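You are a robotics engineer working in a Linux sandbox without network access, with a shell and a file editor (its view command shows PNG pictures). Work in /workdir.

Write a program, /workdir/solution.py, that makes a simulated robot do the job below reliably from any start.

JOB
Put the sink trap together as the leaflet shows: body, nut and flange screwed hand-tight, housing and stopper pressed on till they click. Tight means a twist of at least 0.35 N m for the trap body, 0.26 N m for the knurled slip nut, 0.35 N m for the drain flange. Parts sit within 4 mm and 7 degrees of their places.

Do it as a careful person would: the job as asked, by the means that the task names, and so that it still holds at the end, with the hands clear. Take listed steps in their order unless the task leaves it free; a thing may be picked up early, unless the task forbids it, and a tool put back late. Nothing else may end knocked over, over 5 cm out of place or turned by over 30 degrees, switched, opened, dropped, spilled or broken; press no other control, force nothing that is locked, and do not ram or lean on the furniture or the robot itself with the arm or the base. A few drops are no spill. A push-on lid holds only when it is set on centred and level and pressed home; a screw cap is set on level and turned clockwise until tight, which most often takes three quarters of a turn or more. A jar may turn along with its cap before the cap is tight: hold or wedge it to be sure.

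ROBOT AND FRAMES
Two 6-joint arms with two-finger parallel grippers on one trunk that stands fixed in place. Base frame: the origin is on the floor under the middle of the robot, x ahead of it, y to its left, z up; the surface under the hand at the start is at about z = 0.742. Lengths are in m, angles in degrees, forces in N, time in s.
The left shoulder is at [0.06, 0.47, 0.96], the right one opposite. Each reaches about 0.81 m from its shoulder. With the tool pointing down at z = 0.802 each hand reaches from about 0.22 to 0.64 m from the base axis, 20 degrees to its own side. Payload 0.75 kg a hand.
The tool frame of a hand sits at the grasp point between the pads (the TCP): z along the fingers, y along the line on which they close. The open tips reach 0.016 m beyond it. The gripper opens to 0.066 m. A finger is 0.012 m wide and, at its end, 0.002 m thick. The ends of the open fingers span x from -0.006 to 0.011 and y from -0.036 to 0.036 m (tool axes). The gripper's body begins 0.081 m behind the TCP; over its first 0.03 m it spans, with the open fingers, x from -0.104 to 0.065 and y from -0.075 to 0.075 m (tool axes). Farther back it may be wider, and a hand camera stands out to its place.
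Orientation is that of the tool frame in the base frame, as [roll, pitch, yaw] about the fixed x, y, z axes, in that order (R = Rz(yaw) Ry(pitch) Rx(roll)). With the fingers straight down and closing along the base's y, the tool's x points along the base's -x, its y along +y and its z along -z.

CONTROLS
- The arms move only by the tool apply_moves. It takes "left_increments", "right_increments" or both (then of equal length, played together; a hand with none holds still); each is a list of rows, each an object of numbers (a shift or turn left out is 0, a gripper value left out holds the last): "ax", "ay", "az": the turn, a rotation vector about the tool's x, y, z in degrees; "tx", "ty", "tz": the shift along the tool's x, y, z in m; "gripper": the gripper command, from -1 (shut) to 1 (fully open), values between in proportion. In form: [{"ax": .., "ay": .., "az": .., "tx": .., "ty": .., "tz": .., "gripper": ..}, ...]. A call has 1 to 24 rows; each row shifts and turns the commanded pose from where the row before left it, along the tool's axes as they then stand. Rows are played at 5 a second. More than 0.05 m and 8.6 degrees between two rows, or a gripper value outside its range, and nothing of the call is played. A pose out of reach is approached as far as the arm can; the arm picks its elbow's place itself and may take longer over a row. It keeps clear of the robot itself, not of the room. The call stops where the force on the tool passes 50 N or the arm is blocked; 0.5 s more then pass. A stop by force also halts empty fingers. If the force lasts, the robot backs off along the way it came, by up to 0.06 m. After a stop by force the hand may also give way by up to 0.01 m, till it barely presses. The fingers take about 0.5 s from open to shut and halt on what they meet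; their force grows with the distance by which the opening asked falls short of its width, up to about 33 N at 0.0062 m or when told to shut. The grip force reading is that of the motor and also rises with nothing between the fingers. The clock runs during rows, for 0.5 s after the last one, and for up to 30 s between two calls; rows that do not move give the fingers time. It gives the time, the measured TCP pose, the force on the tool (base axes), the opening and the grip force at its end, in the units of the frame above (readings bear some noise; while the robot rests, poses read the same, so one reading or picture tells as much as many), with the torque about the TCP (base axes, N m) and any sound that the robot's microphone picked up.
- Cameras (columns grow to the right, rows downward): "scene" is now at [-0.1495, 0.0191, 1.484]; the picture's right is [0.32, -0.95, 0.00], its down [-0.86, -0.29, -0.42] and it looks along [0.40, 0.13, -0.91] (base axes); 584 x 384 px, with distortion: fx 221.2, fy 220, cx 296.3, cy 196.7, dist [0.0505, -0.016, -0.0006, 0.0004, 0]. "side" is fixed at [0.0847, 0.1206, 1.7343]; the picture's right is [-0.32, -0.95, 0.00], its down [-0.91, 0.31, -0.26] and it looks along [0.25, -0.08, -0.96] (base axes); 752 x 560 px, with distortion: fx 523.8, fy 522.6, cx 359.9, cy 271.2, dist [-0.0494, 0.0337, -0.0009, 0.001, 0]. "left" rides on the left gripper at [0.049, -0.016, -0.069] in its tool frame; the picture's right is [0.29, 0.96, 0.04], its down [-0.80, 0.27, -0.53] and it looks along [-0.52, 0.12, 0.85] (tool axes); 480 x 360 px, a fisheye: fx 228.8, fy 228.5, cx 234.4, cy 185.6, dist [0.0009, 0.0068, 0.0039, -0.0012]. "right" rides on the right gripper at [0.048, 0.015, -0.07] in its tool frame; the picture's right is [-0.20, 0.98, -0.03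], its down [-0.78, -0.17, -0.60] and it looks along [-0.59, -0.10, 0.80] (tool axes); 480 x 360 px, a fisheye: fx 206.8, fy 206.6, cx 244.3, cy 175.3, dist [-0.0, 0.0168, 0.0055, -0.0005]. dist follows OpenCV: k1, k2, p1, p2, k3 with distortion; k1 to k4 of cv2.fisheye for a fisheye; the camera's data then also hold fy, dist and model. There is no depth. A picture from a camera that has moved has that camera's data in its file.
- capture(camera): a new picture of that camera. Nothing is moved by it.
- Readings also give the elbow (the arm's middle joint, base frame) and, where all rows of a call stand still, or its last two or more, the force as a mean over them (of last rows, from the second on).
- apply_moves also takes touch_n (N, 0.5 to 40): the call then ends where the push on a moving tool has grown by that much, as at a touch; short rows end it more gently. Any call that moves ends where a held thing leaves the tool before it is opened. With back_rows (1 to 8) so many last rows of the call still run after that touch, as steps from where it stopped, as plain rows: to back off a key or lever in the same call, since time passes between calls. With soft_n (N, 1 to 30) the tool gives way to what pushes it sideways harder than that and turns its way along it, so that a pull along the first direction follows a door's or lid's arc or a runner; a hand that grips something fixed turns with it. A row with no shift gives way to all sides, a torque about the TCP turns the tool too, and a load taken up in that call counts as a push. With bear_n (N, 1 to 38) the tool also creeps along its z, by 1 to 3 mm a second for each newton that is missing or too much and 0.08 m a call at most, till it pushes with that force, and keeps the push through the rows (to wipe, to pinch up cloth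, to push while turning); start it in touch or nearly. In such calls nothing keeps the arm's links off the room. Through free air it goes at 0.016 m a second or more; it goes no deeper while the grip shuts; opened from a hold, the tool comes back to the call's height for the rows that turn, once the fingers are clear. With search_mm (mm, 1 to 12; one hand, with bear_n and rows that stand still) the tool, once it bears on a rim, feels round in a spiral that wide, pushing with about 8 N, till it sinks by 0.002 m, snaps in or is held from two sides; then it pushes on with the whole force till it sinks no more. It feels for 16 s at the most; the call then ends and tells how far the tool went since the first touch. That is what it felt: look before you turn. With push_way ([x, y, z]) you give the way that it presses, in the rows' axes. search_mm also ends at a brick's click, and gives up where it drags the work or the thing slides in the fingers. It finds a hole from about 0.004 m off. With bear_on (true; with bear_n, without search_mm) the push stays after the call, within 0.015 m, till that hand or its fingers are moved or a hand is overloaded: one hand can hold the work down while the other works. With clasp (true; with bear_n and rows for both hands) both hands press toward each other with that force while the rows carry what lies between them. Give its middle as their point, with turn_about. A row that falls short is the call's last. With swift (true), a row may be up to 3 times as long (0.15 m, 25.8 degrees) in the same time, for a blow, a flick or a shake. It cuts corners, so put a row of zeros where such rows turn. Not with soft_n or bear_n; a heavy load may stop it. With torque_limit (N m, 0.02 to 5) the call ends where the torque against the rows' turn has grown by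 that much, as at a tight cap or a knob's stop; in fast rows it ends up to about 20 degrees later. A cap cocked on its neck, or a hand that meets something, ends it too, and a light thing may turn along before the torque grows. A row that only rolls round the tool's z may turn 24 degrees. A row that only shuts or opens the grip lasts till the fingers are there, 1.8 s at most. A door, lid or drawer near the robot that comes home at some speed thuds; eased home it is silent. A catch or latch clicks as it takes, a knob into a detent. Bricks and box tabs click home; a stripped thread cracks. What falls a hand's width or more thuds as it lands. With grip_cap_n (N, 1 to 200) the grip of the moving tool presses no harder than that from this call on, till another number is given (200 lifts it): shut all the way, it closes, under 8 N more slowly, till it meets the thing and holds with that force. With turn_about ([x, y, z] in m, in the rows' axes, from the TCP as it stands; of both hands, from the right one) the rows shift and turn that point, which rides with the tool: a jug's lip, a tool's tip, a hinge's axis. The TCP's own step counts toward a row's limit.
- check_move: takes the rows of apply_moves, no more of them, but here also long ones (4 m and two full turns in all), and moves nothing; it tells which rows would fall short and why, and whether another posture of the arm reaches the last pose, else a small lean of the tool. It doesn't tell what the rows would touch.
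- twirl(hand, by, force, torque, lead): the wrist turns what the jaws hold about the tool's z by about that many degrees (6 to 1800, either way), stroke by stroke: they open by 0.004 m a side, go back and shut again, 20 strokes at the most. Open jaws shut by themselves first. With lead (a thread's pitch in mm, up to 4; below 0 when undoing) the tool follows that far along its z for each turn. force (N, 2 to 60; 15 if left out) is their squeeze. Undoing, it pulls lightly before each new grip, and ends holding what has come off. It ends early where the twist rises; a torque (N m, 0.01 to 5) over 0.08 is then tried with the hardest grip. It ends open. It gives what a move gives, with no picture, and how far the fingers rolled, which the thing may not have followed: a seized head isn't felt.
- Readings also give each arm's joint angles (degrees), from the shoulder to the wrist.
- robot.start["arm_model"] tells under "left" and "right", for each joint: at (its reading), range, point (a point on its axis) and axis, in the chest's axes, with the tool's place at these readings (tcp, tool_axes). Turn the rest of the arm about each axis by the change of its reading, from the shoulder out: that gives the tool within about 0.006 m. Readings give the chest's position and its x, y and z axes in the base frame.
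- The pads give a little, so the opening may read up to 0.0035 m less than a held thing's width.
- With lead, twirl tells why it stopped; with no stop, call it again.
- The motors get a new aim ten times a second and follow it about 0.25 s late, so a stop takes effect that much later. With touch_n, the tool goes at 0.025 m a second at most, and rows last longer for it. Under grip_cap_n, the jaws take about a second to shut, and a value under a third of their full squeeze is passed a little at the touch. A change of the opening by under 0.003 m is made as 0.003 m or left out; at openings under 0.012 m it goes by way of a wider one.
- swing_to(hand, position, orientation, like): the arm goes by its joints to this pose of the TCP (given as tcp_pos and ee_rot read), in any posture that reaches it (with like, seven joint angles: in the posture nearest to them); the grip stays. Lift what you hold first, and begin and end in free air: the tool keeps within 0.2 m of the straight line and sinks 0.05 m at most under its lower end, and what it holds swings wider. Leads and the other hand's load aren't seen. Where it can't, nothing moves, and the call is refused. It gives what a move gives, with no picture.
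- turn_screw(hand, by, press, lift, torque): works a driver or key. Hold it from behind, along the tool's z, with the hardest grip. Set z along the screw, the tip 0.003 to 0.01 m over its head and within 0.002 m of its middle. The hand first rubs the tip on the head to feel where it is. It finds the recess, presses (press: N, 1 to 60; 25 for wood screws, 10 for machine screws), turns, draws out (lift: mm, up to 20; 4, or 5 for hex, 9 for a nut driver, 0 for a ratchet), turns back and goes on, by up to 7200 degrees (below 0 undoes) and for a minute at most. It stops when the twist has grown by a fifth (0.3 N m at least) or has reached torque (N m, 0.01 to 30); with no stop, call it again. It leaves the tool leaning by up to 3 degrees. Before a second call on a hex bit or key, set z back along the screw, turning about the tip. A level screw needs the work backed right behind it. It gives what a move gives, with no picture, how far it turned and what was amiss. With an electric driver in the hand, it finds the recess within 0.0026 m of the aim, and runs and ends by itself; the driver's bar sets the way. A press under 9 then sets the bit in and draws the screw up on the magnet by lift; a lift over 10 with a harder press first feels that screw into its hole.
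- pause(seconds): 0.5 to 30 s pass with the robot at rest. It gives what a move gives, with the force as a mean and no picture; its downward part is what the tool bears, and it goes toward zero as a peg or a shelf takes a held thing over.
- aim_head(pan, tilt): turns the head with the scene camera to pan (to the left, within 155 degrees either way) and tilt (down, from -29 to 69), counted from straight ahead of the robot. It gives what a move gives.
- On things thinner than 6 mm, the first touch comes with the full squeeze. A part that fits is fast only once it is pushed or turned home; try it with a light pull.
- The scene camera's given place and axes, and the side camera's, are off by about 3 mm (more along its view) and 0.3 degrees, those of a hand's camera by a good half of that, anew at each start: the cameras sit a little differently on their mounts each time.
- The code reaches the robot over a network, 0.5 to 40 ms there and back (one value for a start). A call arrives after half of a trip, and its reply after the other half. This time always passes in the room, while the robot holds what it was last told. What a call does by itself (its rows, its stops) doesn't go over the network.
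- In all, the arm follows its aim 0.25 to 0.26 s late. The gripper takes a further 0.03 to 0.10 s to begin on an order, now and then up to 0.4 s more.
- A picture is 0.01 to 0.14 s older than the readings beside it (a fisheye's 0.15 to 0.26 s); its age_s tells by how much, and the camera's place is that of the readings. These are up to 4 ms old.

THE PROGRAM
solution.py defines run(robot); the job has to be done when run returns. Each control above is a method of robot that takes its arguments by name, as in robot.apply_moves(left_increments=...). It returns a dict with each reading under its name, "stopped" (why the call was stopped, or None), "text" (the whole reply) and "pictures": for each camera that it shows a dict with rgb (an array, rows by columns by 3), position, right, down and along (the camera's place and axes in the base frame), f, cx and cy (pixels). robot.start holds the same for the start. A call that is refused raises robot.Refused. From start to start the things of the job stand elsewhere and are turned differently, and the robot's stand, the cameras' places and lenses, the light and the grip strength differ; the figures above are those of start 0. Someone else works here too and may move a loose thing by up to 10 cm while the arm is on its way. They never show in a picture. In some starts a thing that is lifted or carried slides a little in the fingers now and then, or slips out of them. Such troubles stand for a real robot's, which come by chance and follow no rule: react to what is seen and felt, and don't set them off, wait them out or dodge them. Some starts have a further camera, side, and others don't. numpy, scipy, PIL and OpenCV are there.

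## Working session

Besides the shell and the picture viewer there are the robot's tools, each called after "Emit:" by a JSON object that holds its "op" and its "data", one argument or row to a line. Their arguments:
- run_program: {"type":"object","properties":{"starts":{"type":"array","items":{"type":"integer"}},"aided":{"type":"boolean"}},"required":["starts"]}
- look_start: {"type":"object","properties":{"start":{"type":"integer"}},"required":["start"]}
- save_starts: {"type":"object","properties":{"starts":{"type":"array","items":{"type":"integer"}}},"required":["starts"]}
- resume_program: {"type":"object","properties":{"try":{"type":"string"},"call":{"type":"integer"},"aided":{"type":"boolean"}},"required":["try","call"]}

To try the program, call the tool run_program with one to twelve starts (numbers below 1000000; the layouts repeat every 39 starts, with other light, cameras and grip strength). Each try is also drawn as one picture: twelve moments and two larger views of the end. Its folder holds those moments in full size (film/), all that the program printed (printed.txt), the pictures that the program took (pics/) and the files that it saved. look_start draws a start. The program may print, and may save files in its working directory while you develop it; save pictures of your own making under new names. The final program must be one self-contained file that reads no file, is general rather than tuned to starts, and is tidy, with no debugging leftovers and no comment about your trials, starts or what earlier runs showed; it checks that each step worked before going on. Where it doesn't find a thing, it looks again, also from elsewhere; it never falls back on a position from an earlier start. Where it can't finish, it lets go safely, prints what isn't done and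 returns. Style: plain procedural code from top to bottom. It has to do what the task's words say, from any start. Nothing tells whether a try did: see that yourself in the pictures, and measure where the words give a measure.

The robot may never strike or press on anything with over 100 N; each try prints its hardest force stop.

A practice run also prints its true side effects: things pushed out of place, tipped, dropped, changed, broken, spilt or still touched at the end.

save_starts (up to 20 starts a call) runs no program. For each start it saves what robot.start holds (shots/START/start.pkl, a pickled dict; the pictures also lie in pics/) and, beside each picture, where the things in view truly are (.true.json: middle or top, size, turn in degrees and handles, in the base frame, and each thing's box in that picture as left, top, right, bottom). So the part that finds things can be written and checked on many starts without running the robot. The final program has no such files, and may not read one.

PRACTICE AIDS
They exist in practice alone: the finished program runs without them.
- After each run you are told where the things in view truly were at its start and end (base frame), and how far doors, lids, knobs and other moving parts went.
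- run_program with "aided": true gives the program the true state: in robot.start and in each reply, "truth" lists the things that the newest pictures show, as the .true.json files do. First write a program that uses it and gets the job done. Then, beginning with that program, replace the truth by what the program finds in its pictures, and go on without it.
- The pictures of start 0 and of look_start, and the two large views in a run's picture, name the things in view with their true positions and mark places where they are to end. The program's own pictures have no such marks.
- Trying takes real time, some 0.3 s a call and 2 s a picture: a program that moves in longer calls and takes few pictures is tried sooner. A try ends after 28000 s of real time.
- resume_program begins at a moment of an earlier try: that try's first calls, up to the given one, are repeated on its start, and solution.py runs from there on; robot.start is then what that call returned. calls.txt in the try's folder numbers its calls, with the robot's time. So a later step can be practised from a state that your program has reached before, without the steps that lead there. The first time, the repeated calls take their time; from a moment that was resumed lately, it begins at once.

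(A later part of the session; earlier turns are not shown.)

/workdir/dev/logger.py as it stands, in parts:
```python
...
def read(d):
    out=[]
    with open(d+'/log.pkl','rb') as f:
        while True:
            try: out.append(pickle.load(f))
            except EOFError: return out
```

View /workdir/tmp/m.png

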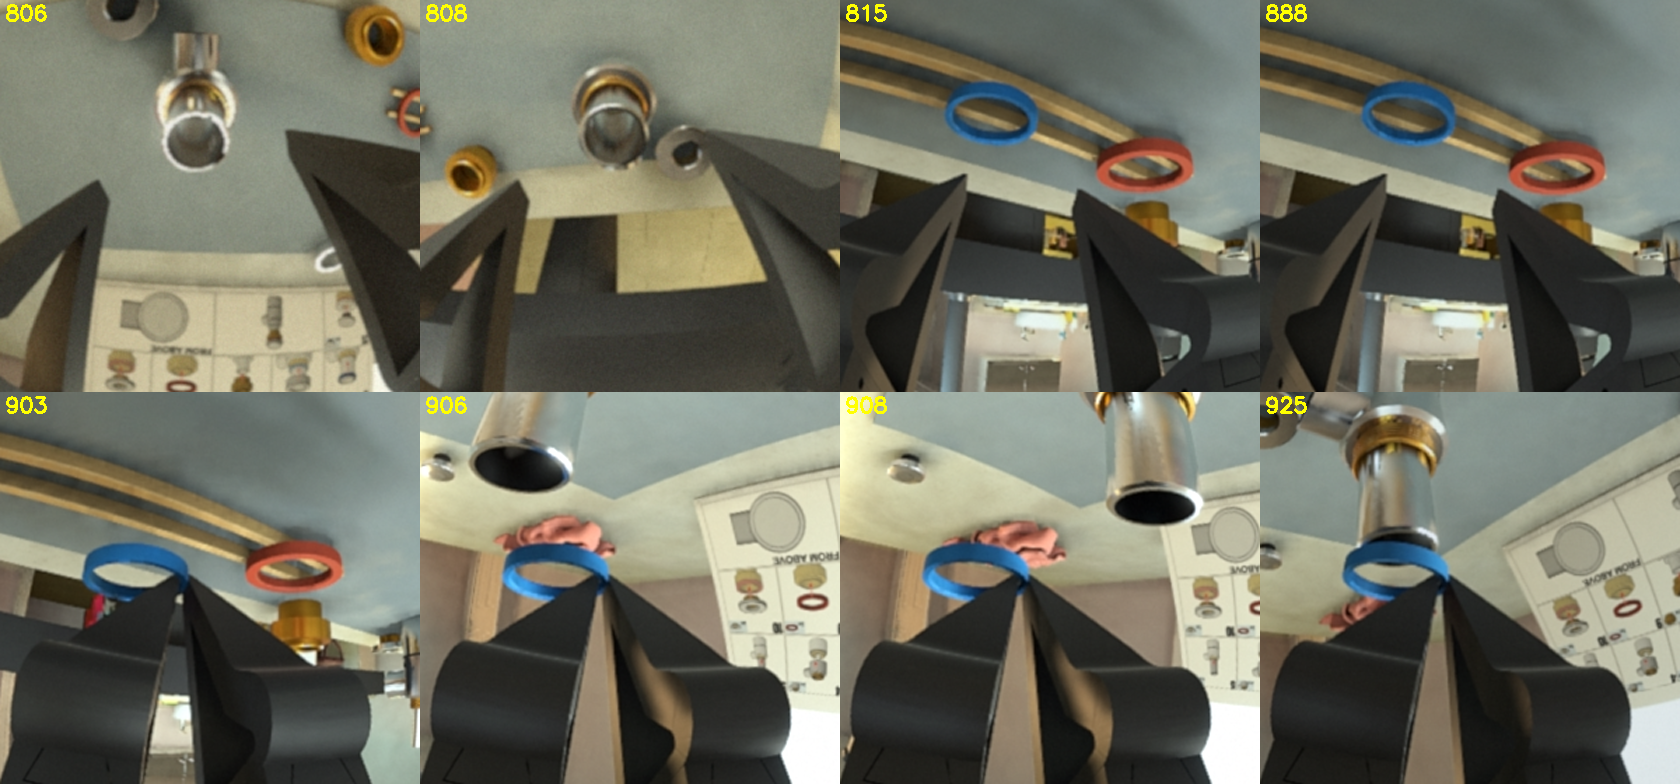

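```bash
cd /workdir && cmp solution.py tmp/final_077.py && cat > solution.py <<'E'
def run(robot):
    s = robot.start
    print({k: s[k] for k in ("t", "stopped", "left_tcp_pos", "left_ee_rot", "left_wrist_force", "left_finger_gap", "left_gripper_force") if k in s})
    print([(t["name"], t["centre"]) for t in s.get("truth") or [] if "washer" in t["name"]])
E
```

```text
(no output)
```

Emit:
{"op": "resume_program", "data": {
  "try": "078_start123",
  "call": 776,
  "aided": true
}}

```text
start 123: the program ran to its end; ended at 975 s after 0 calls; force stops 0; side effects: none; picture: runs/079_start123/film.png
truly, at the start (base frame, m): trap cup middle [0.478, 0.03, 0.78], turned 74.0 degrees; hair strainer middle [0.361, 0.115, 0.782], turned 56.0 degrees; black gasket middle [0.421, 0.276, 0.764], turned -110.0 degrees; inlet pipe middle [0.383, -0.044, 0.791], turned -99.0 degrees; blue slip washer middle [0.42, 0.196, 0.766], turned 104.0 degrees; red basin seal middle [0.429, 0.114, 0.766], turned 109.0 degrees; trap body middle [0.604, -0.106, 0.782], turned -165.0 degrees; knurled slip nut middle [0.626, 0.07, 0.764], turned -98.0 degrees; brass drain housing middle [0.368, 0.034, 0.774], turned 138.0 degrees; drain flange middle [0.367, -0.168, 0.765], turned -171.0 degrees; pop-up stopper middle [0.416, -0.381, 0.762], turned 32.0 degrees; plumbing board middle [0.492, 0.001, 0.756], turned -89.0 degrees
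truly, at the end (base frame, m): trap cup middle [0.433, -0.109, 0.78], turned 15.0 degrees; hair strainer middle [0.433, -0.108, 0.789], turned -86.0 degrees; black gasket middle [0.433, -0.109, 0.794], turned -34.0 degrees; inlet pipe middle [0.433, -0.11, 0.854], turned 177.0 degrees; blue slip washer middle [0.42, 0.196, 0.766], turned 104.0 degrees; red basin seal middle [0.429, 0.114, 0.766], turned 109.0 degrees; trap body middle [0.423, -0.109, 0.822], turned 91.0 degrees; knurled slip nut middle [0.626, 0.071, 0.764], turned -98.0 degrees; brass drain housing middle [0.368, 0.034, 0.774], turned 138.0 degrees; drain flange middle [0.367, -0.168, 0.765], turned -171.0 degrees; pop-up stopper middle [0.416, -0.381, 0.762], turned 32.0 degrees; plumbing board middle [0.492, 0.001, 0.756], turned -89.0 degrees; sink trap leaflet middle [0.796, -0.032, 0.882], turned -91.0 degrees; coral towel middle [0.674, -0.529, 0.771], its own corners [[0.633, -0.416, 0.755], [0.595, -0.524, 0.756], [0.577, -0.644, 0.757], [0.664, -0.435, 0.792]], 29% lying open
{'t': 974.8, 'stopped': None, 'left_tcp_pos': [0.4289, 0.1772, 0.7762], 'left_ee_rot': [176.0, 36.5, 15.0], 'left_wrist_force': [-2.3, 1.9, 0.9], 'left_finger_gap': 0.0168, 'left_gripper_force': 0.1}
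[('blue slip washer', [0.42, 0.196, 0.766])]
```

Emit:
{"op": "resume_program", "data": {
  "try": "078_start123",
  "call": 777,
  "aided": true
}}

```text
start 123: the program ran to its end; ended at 976 s after 0 calls; force stops 1, the hardest at 50 N; side effects: trap washer is still touched; picture: runs/080_start123/film.png
truly, at the start (base frame, m): trap cup middle [0.478, 0.03, 0.78], turned 74.0 degrees; hair strainer middle [0.361, 0.115, 0.782], turned 56.0 degrees; black gasket middle [0.421, 0.276, 0.764], turned -110.0 degrees; inlet pipe middle [0.383, -0.044, 0.791], turned -99.0 degrees; blue slip washer middle [0.42, 0.196, 0.766], turned 104.0 degrees; red basin seal middle [0.429, 0.114, 0.766], turned 109.0 degrees; trap body middle [0.604, -0.106, 0.782], turned -165.0 degrees; knurled slip nut middle [0.626, 0.07, 0.764], turned -98.0 degrees; brass drain housing middle [0.368, 0.034, 0.774], turned 138.0 degrees; drain flange middle [0.367, -0.168, 0.765], turned -171.0 degrees; pop-up stopper middle [0.416, -0.381, 0.762], turned 32.0 degrees; plumbing board middle [0.492, 0.001, 0.756], turned -89.0 degrees
truly, at the end (base frame, m): trap cup middle [0.433, -0.109, 0.78], turned 15.0 degrees; black gasket middle [0.433, -0.109, 0.794], turned -34.0 degrees; inlet pipe middle [0.433, -0.11, 0.854], turned 177.0 degrees; blue slip washer middle [0.424, 0.195, 0.766], turned 98.0 degrees; red basin seal middle [0.429, 0.114, 0.766], turned 109.0 degrees; trap body middle [0.423, -0.109, 0.822], turned 91.0 degrees; knurled slip nut middle [0.626, 0.071, 0.764], turned -98.0 degrees; brass drain housing middle [0.368, 0.034, 0.774], turned 138.0 degrees; drain flange middle [0.367, -0.168, 0.765], turned -171.0 degrees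; pop-up stopper middle [0.416, -0.381, 0.762], turned 32.0 degrees; plumbing board middle [0.492, 0.001, 0.756], turned -89.0 degrees; sink trap leaflet middle [0.796, -0.032, 0.882], turned -91.0 degrees; coral towel middle [0.674, -0.529, 0.771], its own corners [[0.633, -0.416, 0.755], [0.595, -0.524, 0.756], [0.577, -0.644, 0.757], [0.664, -0.435, 0.792]], 29% lying open
{'t': 975.6, 'stopped': 'stopped in row 1 (left hand): the force on the tool passed its limit at 50 N (the readings are from after the stop); the commanded pose is now the measured one', 'left_tcp_pos': [0.4291, 0.1778, 0.7762], 'left_ee_rot': [175.9, 36.7, 15.1], 'left_wrist_force': [2.3, -0.5, -1.0], 'left_finger_gap': 0.0025, 'left_gripper_force': 0.1}
[('blue slip washer', [0.424, 0.195, 0.766])]
```

```bash
cd /workdir && cp tmp/final_077.py solution.py && cmp solution.py runs/078_start123/solution.py && echo restored
```

```text
restored
```

```bash
cd /workdir && for d in runs/077_* runs/078_*; do cmp solution.py $d/solution.py; done; python3 -c "import ast;ast.parse(open('solution.py').read());print('parses')"; head -14 solution.py; grep -n '#' solution.py | grep -v -- '-----' | cut -c1-150; grep -n 'print(' solution.py | cut -c1-140
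```

```text
parses
"""Put the sink trap together with two soft arms and the cameras on their hands."""
from types import SimpleNamespace as Record

import cv2
import numpy as np
from scipy import sparse
from scipy.sparse.csgraph import connected_components
from scipy.spatial import ConvexHull, KDTree
from scipy.spatial.transform import Rotation

MM = 0.001
DEG = np.pi / 180
UP = np.array([0.0, 0.0, 1.0])

503:# Each part is a stack of tubes, in mm at the nominal size:
504:# inner radius, outer radius, bottom, top, and the bevels of the top's inner and outer edge.
520:# Shares of a part's outline that the pictures must bear out for it to count as found, and as beyond doubt.
796:# Merits of a fit from which a part counts as likely, and as plainly, found.
799:# Weights of red, green and blue that bring out the black, the blue and the red ring.
1432:# Height of the fingertips above the underside of a part that is carried, in mm at the nominal size.
1546:        rise(job, arm, 2.5 * MM)  # off its shoulder
1640:# The leaflet's steps: the part that each one goes on, and the height of its underside above the cup's,
1641:# in mm at the nominal size, when it is just set on and when it is home.
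1652:# A thread takes about three turns; more or less, depending on where it catches.
1655:# Slipping pads can roll a part out to one side; the fingers then close by this much and more.
2091:        print("%s: %s" % (name, trouble))
2110:        print("Not done: the parts weren't all found, so nothing is put together.")
2115:    print("Not done: %s." % ", ".join(left) if left else "The trap is put together.")
```

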